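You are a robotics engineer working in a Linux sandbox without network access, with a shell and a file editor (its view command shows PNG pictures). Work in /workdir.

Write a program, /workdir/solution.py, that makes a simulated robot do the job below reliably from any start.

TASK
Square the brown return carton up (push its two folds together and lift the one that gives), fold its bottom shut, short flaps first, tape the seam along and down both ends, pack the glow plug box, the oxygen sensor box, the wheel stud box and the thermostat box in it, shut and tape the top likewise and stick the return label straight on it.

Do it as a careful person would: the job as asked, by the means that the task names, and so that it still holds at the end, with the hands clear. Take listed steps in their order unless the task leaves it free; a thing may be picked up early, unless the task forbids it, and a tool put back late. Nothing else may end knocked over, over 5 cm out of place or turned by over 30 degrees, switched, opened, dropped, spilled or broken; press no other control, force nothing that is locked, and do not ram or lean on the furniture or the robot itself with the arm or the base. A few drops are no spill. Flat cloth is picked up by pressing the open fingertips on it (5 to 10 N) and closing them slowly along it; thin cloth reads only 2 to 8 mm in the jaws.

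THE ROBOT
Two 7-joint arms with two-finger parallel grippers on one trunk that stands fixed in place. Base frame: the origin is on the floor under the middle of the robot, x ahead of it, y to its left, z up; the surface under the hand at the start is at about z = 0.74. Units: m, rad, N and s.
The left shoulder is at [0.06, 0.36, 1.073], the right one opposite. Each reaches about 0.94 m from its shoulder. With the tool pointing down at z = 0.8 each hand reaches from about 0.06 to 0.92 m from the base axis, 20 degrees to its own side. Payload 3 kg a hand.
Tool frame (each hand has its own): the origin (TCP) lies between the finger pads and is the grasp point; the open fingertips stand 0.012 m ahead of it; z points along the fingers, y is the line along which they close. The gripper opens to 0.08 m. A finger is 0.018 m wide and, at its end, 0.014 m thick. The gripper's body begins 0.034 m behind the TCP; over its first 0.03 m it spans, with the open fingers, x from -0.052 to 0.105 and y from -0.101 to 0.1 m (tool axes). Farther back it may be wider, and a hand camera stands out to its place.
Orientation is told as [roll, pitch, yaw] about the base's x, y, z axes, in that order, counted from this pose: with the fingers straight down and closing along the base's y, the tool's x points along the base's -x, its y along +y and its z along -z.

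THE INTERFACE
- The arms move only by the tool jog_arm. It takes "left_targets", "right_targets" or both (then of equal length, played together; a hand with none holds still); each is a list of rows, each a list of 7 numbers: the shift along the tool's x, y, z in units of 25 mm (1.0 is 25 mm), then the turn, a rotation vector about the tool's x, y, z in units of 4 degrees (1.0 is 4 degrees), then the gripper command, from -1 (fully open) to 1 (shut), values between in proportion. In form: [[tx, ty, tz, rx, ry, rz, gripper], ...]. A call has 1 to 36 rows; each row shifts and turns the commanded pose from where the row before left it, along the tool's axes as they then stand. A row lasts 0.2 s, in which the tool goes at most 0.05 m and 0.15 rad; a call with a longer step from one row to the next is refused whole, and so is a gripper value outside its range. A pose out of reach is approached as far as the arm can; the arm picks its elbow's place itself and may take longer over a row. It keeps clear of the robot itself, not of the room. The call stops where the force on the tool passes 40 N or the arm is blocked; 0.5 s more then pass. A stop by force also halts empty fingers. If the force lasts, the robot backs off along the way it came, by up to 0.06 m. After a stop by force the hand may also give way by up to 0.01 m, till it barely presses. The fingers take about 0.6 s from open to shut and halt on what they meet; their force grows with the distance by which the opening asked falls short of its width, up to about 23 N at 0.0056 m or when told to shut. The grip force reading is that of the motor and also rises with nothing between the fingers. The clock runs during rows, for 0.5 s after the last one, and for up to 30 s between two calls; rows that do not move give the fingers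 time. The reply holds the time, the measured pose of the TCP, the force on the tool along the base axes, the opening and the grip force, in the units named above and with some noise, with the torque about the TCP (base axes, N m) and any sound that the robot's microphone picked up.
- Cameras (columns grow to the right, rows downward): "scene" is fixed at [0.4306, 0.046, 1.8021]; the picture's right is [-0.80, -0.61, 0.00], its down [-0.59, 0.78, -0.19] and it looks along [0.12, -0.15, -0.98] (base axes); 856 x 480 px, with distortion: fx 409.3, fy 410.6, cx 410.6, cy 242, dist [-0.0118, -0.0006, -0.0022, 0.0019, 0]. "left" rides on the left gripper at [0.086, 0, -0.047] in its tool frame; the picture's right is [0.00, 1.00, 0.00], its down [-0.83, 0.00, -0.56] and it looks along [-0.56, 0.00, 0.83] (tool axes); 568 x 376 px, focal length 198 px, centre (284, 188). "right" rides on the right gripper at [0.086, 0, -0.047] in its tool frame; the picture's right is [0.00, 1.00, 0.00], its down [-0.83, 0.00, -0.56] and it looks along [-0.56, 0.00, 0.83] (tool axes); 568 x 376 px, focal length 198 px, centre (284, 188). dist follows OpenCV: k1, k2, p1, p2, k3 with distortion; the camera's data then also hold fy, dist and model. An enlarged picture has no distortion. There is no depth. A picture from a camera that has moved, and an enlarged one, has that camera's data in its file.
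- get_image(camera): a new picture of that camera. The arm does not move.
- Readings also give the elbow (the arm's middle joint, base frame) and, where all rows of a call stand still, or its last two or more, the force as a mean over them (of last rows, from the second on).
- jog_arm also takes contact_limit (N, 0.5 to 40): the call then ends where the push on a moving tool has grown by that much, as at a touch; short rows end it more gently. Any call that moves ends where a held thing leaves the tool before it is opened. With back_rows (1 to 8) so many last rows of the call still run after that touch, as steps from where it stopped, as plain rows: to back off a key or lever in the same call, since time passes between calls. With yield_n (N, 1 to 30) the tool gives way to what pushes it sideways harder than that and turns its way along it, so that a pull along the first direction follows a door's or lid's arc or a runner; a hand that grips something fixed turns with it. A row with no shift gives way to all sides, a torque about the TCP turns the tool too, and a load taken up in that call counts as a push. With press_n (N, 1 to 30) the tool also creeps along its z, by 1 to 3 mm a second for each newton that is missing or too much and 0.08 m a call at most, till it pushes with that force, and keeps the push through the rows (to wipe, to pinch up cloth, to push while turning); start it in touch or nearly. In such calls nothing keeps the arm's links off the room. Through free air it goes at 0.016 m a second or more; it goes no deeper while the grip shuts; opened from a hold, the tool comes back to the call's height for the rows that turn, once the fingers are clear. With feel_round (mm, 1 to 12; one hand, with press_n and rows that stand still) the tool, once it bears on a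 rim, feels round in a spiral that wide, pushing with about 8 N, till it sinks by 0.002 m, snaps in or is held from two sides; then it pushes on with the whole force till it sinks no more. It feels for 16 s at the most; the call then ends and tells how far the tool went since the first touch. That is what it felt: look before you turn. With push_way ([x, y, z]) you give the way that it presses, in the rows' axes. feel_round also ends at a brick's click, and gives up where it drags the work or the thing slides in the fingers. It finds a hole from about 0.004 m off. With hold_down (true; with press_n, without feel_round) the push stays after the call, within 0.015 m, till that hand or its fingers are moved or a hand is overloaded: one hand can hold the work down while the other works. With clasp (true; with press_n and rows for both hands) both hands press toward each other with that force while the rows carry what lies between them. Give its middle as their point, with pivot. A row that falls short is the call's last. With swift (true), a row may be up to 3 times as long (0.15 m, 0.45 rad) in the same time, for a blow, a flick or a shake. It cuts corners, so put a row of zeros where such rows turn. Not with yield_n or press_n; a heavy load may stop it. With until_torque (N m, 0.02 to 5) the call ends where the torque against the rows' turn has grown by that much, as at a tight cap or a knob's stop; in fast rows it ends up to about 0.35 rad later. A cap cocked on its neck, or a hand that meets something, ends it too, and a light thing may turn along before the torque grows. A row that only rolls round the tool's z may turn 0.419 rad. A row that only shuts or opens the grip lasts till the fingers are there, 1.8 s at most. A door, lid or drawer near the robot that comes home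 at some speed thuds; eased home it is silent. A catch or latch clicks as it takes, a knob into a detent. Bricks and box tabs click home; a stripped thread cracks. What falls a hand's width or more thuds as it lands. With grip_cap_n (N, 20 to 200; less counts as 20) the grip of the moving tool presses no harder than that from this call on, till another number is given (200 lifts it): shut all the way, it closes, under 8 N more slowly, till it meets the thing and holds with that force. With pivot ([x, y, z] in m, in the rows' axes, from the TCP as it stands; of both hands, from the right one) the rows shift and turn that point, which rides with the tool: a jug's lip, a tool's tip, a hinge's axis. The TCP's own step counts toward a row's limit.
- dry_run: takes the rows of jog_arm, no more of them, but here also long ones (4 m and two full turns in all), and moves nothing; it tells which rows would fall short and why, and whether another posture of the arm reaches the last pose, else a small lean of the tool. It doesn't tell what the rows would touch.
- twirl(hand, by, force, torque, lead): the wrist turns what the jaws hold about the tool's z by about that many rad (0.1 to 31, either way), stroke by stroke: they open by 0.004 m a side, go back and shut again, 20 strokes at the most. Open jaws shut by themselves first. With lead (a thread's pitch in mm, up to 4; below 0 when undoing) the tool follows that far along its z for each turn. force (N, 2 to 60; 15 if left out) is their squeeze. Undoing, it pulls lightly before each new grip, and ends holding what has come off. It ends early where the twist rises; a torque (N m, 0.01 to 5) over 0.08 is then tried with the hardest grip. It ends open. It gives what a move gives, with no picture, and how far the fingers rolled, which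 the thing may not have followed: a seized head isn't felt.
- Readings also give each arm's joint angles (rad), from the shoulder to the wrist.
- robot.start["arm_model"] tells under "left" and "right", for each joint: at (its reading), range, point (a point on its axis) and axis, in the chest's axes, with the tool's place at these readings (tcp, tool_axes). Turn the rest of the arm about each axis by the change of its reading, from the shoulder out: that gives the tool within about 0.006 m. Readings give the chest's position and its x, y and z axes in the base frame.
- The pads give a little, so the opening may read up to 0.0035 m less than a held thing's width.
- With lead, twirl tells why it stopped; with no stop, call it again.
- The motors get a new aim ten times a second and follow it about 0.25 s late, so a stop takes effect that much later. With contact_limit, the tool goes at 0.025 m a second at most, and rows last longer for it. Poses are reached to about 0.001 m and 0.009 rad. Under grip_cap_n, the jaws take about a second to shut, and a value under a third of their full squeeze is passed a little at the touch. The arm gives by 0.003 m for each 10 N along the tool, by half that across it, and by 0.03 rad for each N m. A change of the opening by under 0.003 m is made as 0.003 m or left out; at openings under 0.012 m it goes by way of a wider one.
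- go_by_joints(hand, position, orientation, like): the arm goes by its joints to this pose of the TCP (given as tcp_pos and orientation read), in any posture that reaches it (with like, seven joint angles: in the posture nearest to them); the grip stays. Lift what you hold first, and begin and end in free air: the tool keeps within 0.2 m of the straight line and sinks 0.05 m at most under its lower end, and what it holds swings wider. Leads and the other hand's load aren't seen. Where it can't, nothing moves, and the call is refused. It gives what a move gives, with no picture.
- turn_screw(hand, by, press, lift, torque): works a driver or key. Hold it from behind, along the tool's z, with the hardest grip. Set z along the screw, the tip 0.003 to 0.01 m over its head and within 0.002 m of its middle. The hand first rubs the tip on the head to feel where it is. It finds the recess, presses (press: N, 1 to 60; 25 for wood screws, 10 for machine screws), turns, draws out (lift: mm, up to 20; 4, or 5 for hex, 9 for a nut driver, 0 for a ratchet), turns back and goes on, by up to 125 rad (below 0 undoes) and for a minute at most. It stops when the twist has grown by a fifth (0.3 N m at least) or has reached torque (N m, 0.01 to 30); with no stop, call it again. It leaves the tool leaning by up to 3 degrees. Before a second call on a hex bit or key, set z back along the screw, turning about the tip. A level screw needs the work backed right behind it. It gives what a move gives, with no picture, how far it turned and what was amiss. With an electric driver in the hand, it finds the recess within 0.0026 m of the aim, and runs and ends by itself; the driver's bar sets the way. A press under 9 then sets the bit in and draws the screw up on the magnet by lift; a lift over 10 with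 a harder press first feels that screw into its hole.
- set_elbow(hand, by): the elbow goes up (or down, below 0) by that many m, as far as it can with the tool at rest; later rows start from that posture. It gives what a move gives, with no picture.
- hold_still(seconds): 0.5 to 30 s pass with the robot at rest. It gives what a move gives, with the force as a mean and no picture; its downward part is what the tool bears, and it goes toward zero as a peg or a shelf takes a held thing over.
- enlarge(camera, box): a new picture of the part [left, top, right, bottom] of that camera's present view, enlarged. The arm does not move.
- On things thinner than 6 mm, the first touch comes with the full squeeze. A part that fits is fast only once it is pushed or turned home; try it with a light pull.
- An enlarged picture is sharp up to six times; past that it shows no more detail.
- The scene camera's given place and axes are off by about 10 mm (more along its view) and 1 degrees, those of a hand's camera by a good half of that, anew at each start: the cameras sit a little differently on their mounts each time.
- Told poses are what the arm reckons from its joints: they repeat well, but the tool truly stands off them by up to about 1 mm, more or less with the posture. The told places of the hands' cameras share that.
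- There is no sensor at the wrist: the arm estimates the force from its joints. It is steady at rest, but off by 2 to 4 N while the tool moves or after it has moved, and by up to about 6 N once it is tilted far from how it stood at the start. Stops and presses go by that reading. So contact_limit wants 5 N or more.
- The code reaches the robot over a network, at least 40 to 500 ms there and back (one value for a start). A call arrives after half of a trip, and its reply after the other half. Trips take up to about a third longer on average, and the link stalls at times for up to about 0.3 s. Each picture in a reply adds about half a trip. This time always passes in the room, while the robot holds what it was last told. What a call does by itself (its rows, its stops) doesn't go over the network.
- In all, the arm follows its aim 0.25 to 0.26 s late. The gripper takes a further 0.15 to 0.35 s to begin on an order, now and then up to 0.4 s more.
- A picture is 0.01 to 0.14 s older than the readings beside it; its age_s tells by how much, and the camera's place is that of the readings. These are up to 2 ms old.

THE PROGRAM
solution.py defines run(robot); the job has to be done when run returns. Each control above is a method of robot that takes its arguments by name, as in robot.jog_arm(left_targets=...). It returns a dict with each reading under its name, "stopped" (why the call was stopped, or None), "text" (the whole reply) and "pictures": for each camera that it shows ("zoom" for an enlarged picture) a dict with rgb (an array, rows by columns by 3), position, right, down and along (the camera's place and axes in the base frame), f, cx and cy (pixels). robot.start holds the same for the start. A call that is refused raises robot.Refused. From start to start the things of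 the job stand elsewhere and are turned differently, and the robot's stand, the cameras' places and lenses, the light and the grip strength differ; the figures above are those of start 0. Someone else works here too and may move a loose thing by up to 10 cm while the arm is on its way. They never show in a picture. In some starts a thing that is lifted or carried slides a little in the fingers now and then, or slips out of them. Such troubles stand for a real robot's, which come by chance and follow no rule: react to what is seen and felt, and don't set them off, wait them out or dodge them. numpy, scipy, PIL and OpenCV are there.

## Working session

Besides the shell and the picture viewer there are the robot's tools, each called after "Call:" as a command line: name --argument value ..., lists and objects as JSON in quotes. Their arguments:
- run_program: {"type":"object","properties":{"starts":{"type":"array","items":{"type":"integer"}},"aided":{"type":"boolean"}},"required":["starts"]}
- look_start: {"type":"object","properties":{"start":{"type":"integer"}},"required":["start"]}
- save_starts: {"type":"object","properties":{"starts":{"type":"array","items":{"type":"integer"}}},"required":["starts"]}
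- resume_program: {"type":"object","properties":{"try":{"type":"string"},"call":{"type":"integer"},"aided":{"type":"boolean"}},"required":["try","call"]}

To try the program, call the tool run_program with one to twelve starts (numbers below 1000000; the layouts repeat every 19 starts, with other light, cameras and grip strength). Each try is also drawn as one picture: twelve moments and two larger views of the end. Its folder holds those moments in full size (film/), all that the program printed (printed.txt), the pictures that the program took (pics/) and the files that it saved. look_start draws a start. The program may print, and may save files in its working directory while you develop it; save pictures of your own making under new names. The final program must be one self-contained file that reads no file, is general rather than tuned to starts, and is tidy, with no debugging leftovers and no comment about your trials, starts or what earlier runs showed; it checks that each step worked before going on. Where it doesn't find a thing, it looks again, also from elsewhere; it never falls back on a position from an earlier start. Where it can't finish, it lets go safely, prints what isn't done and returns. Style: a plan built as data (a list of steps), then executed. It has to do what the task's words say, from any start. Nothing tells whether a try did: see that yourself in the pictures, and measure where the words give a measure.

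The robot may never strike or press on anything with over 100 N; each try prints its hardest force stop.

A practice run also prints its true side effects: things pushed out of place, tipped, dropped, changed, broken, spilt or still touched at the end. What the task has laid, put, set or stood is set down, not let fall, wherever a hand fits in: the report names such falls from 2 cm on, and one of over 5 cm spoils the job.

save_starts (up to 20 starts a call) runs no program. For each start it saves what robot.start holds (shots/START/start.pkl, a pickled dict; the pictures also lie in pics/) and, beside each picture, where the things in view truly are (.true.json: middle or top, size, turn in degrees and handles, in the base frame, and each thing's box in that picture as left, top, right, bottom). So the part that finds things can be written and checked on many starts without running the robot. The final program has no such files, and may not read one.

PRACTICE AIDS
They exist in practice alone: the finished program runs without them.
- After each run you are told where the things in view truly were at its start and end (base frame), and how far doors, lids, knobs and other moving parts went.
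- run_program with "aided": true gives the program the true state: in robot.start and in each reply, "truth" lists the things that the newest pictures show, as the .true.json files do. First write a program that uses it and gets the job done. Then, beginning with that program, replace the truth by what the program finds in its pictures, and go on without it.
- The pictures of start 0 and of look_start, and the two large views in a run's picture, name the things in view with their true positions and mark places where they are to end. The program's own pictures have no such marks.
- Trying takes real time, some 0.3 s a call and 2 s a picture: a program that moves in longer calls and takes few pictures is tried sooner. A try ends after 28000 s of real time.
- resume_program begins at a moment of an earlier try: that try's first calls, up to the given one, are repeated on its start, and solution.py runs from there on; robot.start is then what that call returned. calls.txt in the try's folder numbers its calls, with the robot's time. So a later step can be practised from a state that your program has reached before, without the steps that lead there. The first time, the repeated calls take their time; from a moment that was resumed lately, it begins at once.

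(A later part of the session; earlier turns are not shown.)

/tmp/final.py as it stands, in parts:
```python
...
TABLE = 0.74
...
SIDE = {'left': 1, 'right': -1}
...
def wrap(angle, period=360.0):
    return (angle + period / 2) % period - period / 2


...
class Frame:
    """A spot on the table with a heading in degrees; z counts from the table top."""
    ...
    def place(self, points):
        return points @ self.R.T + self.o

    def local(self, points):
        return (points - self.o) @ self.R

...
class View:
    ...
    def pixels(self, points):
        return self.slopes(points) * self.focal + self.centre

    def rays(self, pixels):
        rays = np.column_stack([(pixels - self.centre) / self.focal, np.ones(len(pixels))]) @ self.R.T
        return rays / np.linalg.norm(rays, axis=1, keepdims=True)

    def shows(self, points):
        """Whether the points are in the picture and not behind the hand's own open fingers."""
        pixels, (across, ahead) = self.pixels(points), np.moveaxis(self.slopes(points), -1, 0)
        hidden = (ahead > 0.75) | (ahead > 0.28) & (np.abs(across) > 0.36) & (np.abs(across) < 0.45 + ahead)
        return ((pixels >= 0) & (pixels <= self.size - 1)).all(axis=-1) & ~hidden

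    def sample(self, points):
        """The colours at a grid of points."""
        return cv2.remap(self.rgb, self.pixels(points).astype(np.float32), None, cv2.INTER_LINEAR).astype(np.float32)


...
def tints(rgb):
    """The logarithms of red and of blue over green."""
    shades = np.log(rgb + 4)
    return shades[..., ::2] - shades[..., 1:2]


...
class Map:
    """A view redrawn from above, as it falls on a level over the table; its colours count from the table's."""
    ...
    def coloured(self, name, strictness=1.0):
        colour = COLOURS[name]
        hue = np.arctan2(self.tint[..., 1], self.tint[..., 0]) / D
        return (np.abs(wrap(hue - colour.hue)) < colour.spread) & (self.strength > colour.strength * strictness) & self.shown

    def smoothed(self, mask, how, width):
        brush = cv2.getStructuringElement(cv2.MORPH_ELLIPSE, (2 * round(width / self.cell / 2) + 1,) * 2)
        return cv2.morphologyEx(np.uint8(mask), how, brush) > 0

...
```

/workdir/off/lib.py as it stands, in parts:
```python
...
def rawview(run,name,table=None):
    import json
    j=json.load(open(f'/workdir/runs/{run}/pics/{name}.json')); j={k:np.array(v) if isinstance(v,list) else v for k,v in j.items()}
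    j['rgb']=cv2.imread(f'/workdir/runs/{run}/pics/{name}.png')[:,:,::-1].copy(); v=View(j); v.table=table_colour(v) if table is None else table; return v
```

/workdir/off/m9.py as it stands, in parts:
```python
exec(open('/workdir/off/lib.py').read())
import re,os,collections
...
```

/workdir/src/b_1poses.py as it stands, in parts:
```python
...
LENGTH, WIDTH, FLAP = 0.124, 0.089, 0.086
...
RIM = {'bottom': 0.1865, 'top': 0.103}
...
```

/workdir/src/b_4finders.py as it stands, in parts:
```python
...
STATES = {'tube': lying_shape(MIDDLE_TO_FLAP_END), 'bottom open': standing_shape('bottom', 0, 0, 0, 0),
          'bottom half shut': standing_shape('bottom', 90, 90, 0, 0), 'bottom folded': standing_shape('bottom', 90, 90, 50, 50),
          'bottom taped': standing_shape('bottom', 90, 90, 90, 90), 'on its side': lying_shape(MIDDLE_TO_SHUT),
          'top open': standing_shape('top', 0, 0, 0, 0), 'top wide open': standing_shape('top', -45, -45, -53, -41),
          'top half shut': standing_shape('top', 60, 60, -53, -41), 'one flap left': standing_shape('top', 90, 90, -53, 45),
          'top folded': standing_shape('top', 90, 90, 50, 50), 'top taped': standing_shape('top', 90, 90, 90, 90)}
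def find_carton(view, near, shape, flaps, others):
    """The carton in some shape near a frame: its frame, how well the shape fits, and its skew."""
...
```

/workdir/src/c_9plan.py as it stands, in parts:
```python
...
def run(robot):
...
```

View /tmp/end.png

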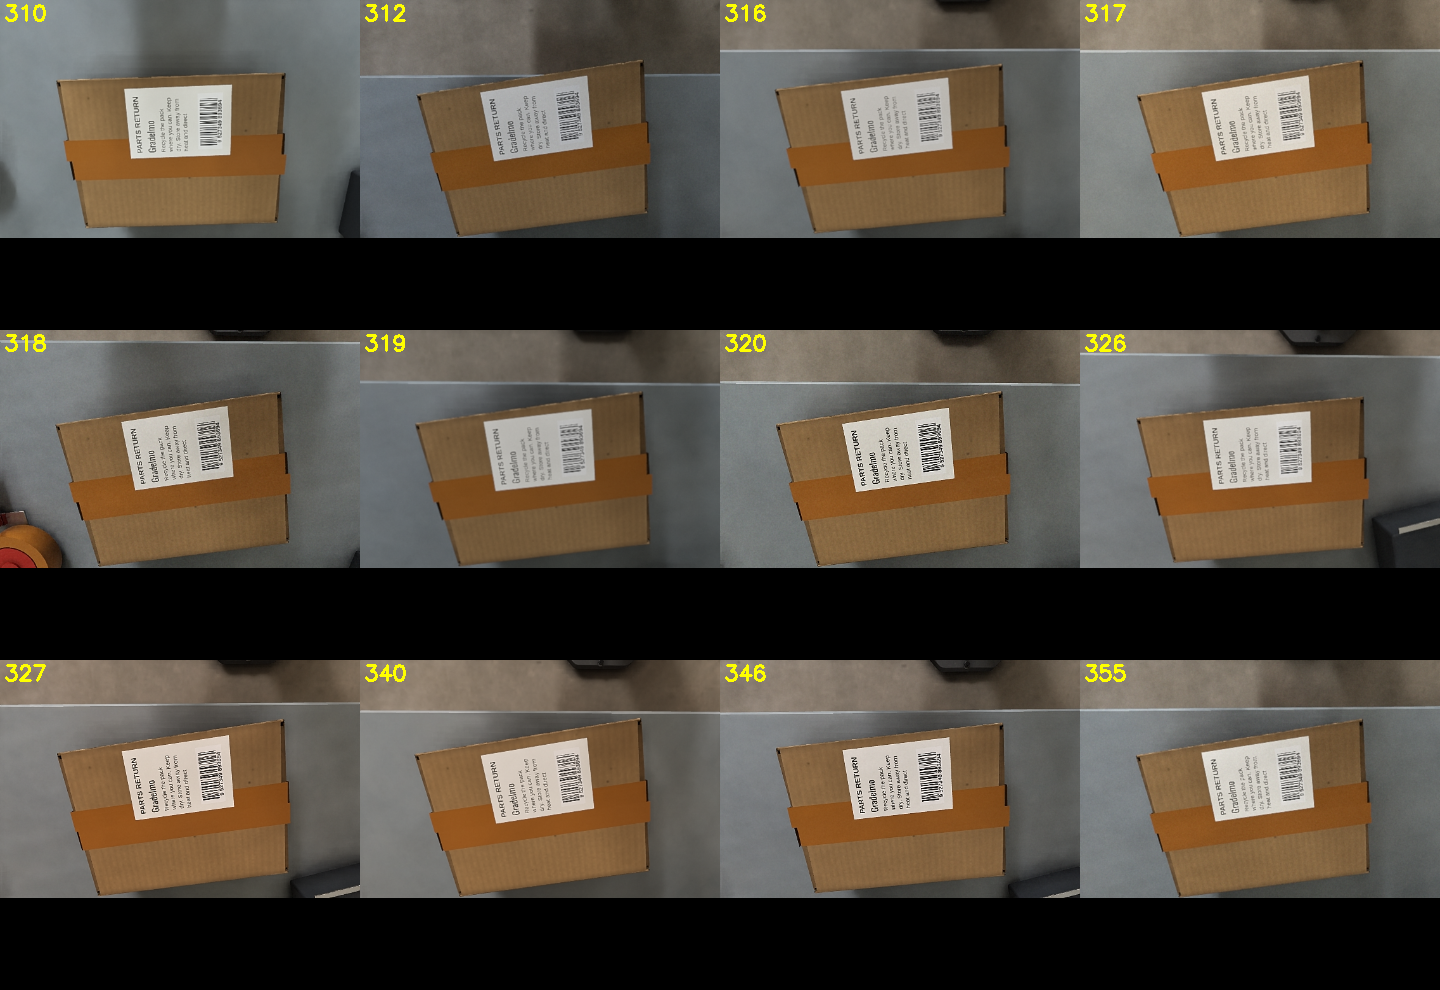

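View /workdir/view/a.png

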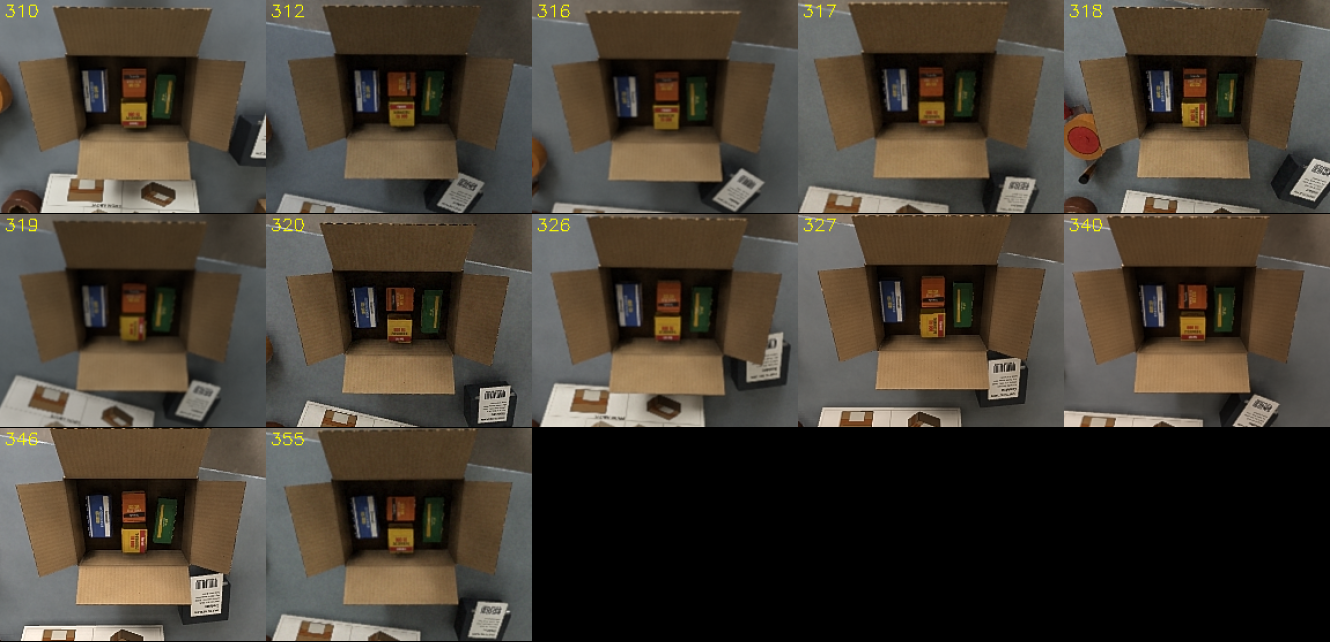

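```bash
cd /workdir && sed -n '/^def bear_down/,/^def /p' src/*_*.py | head -30; ls runs/115_start310/pics/*.png | sed 's/.*\///' | tail -9 | tr '\n' ' '; echo; tail -125 runs/115_start310/calls.txt | awk 'NR>1{printf "%s:%s%.1f ", $1,substr($4,1,1),$2-p}{p=$2}'; echo; ls runs/115_start310/film | tr '\n' ' '
```

```text
def bear_down(job, force, most, *hands):
    """Lowers the hands till each presses with about that force; gives how far each went."""
    arms, sunk = job.arms, dict.fromkeys(hands, 0.0)
    free = {hand: arms.force(hand)[2] for hand in hands}
    while True:
        missing = {hand: force - arms.force(hand)[2] + free[hand] for hand in hands}
        steps = {hand: min(0.003, lack / 3500) for hand, lack in missing.items() if lack > 2}
        if not steps:
            return sunk
        sunk = {hand: sunk[hand] + steps.get(hand, 0) for hand in hands}
        if max(sunk.values()) > most:
            raise Trouble('there is nothing firm under the fingers')
        arms.move(**{hand: arms.aim[hand].raised(-step) for hand, step in steps.items()})


def slide_blank(job):
824_right.png 831_right.png 847_left.png 848_zoom.png 902_right.png 944_right.png 945_zoom.png 948_right.png 953_right.png 
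767:j3.5 768:g0.3 769:d0.7 770:j3.5 771:d0.3 772:j2.9 773:d0.2 774:j2.0 775:d0.2 776:j2.1 777:g1.0 778:g3.3 779:g2.6 780:d0.2 781:j2.7 782:d0.3 783:j3.9 784:g0.3 785:e0.4 786:d0.4 787:j4.4 788:j2.1 789:j1.6 790:j1.5 791:j1.4 792:j2.7 793:j2.3 794:d0.3 795:j4.5 796:j1.6 797:j3.5 798:d0.3 799:j3.7 800:j2.6 801:j0.9 802:j1.0 803:j0.9 804:j1.0 805:j0.9 806:j1.5 807:j3.7 808:d0.3 809:j6.9 810:d0.2 811:j2.0 812:j1.5 813:j1.0 814:j0.9 815:j0.9 816:j1.0 817:j0.9 818:j2.2 819:j0.9 820:j1.0 821:j0.9 822:j1.2 823:j0.9 824:j3.2 825:d0.2 826:j3.5 827:s2.1 828:g5.0 829:d0.3 830:j2.7 831:d0.3 832:j3.5 833:d0.3 834:j2.7 835:d0.3 836:j3.5 837:g0.3 838:d0.5 839:j3.5 840:d0.3 841:j3.5 842:d0.3 843:j3.5 844:d0.2 845:j4.3 846:j1.5 847:j1.0 848:j1.0 849:j1.0 850:j0.9 851:j2.1 852:j1.0 853:j0.9 854:j1.0 855:j0.9 856:j2.2 857:j0.9 858:j1.0 859:j0.9 860:j1.0 861:j2.1 862:j1.0 863:j0.9 864:j1.0 865:j0.9 866:j1.0 867:j2.9 868:j0.9 869:j1.0 870:j0.9 871:j1.0 872:j2.1 873:j1.0 874:j0.9 875:j1.0 876:j0.9 877:d0.3 878:j5.3 879:g0.3 880:e0.3 881:d0.5 882:j1.9 883:g0.2 884:d0.6 885:j3.5 886:d0.2 887:j3.6 888:g0.2 889:d0.5 890:j3.6 
00_0s.png 01_48s.png 02_96s.png 03_142s.png 04_228s.png 05_360s.png 06_560s.png 07_733s.png 08_909s.png 09_1062s.png 10_1309s.png 11_1604s.png 
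```

```bash
cd /workdir && cat > dev/WALLS <<'E'
#!/usr/bin/env python3
# WALLS run...: per start, seam + right and left end wall (rectified) with the bottom taped and with the top taped
import sys; exec(open('/workdir/off/lib.py').read())
rows=[]
def wall(v,c,side,rim):
    X,Z=np.meshgrid(np.linspace(-0.05,0.05,56),np.linspace(rim+0.005,rim-0.095,56)); P=c.place(np.c_[X.ravel(),np.full(X.size,side*LENGTH),Z.ravel()]).reshape(56,56,3)
    rgb=v.sample(P); t=tints(rgb)-tints(v.table); s=np.linalg.norm(t,axis=2); h=np.arctan2(t[...,1],t[...,0])/D
    ok=((abs(wrap(h+55))<20)&(s>0.3)&v.shows(P))[6:].mean(); px=np.linalg.norm(v.pixels(P[0,28])-v.pixels(P[-1,28]))
    facing=side*c.local(v.eye)[1]>LENGTH+0.05
    return (ok>0.7)*facing*px, np.uint8(np.clip(rgb*120/max(rgb.mean(),1)*0.8,0,255))
for d in sorted(sum((glob.glob(f'/workdir/runs/{r}_start*') for r in sys.argv[1:]),[])):
    R=d.split('/')[-1]; N=sorted((f.split('/')[-1][:-4] for f in glob.glob(d+'/pics/*_right.png')+glob.glob(d+'/pics/*_left.png')),key=lambda s:int(s.split('_')[0]))
    T={h:rawview(R,[n for n in N if h in n][5]).table for h in SIDE}; V=[rawview(R,n,T[n.split('_')[1]]) for n in N]; K=[]
    for i,(n,v) in enumerate(zip(N,V)):
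        if 'left' in n or v.eye[2]<TABLE+0.5 or i<25: continue
        r=v.rays(np.array([[284,145.]]))[0]; o=v.eye+r*(TABLE+0.15-v.eye[2])/r[2]; ch=Map(v,o,0.15,0.09,0.002)
        if ch.smoothed(ch.coloured('tape'),cv2.MORPH_OPEN,0.03).any(axis=0).mean()>0.97: K.append((i,o))
    groups=[[k for k in K if k[0]<K[0][0]+12],[k for k in K if k[0]>K[-1][0]-12]]; tiles=[]
    for end,g in zip(('bottom','top'),groups):
        i,o=g[0]; c=find_carton(V[i],Frame(o,7),*STATES[end+' taped'],[])[0]
        Y,X=np.meshgrid(np.linspace(-0.14,0.14,130),np.linspace(-0.06,0.06,56)); tiles.append(np.uint8(V[i].sample(c.place(np.c_[X.ravel(),Y.ravel(),np.full(X.size,RIM[end])]).reshape(56,130,3))))
        for side in (-1,1):
            sc,im=max((wall(v,c,side,RIM[end]) for v in V[i-1:g[-1][0]+2]),key=lambda w:w[0]); tiles.append(im*np.uint8(sc>0))
    name=np.zeros((56,40,3),'u1'); cv2.putText(name,R[9:],(2,34),0,0.55,(255,255,0),1)
    rows.append(np.hstack([np.pad(t,((2,2),(2,2),(0,0))) for t in [name]+tiles]))
h=len(rows)//2; cv2.imwrite('/workdir/view/b.png',np.hstack([np.vstack(rows[:h]),np.vstack(rows[h:])])[:,:,::-1])
E
chmod +x dev/WALLS; time dev/WALLS 114 115
```

```text
real	0m22.965s
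user	0m21.370s
sys	0m0.537s
```

View /workdir/view/b.png

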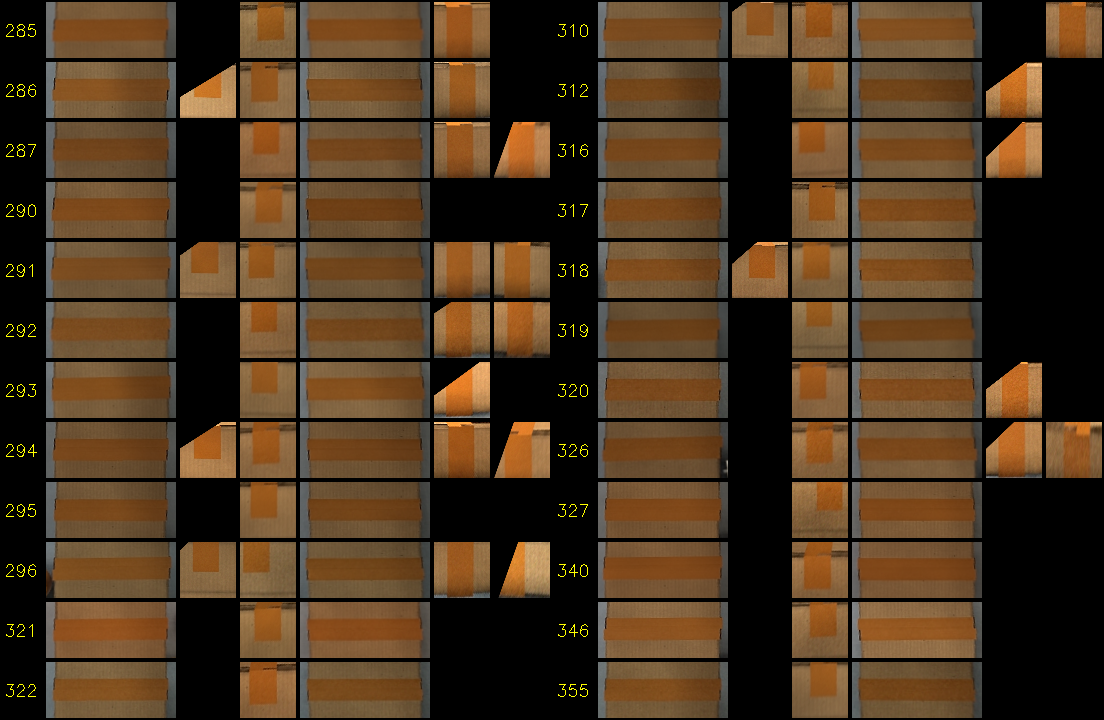

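```bash
cd /workdir && cmp solution.py runs/115_start310/solution.py && cmp solution.py runs/114_start285/solution.py && echo "same file as in both batches"; src/F /tmp/x.py; sed -n 1,16p solution.py; grep -n -i -E "\bopen\(|pickle|imwrite|imread|truth|debug|todo|trial|start [0-9]|run [0-9]" solution.py; grep -n "print(" solution.py | cut -c1-130; grep -n "#" solution.py | grep -v "# ------" | cut -c1-170; echo ---; cat runs/11[45]_*/printed.txt | sed -E 's/^[^:]*: //; s/row [0-9]+ //' | cut -c1-90 | sort | uniq -c; grep -l "left the tool" runs/11[45]_*/printed.txt | wc -l
```

```text
same file as in both batches
undefined set() unused set()
2125 lines, longest 166
from collections import namedtuple
from itertools import combinations, product

import cv2
import numpy as np
from scipy.optimize import least_squares, minimize
from scipy.spatial.transform import Rotation


# ---------------------------------------------------------------- geometry

D = np.pi / 180
TABLE = 0.74
EX, EY, UP = np.eye(3)
DOWN = np.diag([-1.0, 1.0, -1.0])
SIDE = {'left': 1, 'right': -1}
2111:            print(f'{step.name}: {trouble}')
2119:            print('Not done: ' + '; '.join(step.name for step in PLAN[number:]))
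2123:                print(f'The hands are not parked: {trouble}')
2125:    print('Not done: put the tape gun back' if job.gun_away else 'The carton is packed, taped and labelled.')
788:    counted[::2, ::2] = True  # What may be print or a dim side counts only a quarter as much as bare table.
---
     24 The carton is packed, taped and labelled.
     10 a move was cut short: stopped in (left hand): the held thing left the tool; the commanded 
      1 a move was cut short: stopped in (right hand): the force on the tool passed its limit at 4
      8 a move was cut short: stopped in (right hand): the held thing left the tool; the commanded
      2 the fingers did not get a proper hold
      2 the glow plug box was not where it had been seen
      2 the tape gun is not in its place
9
```

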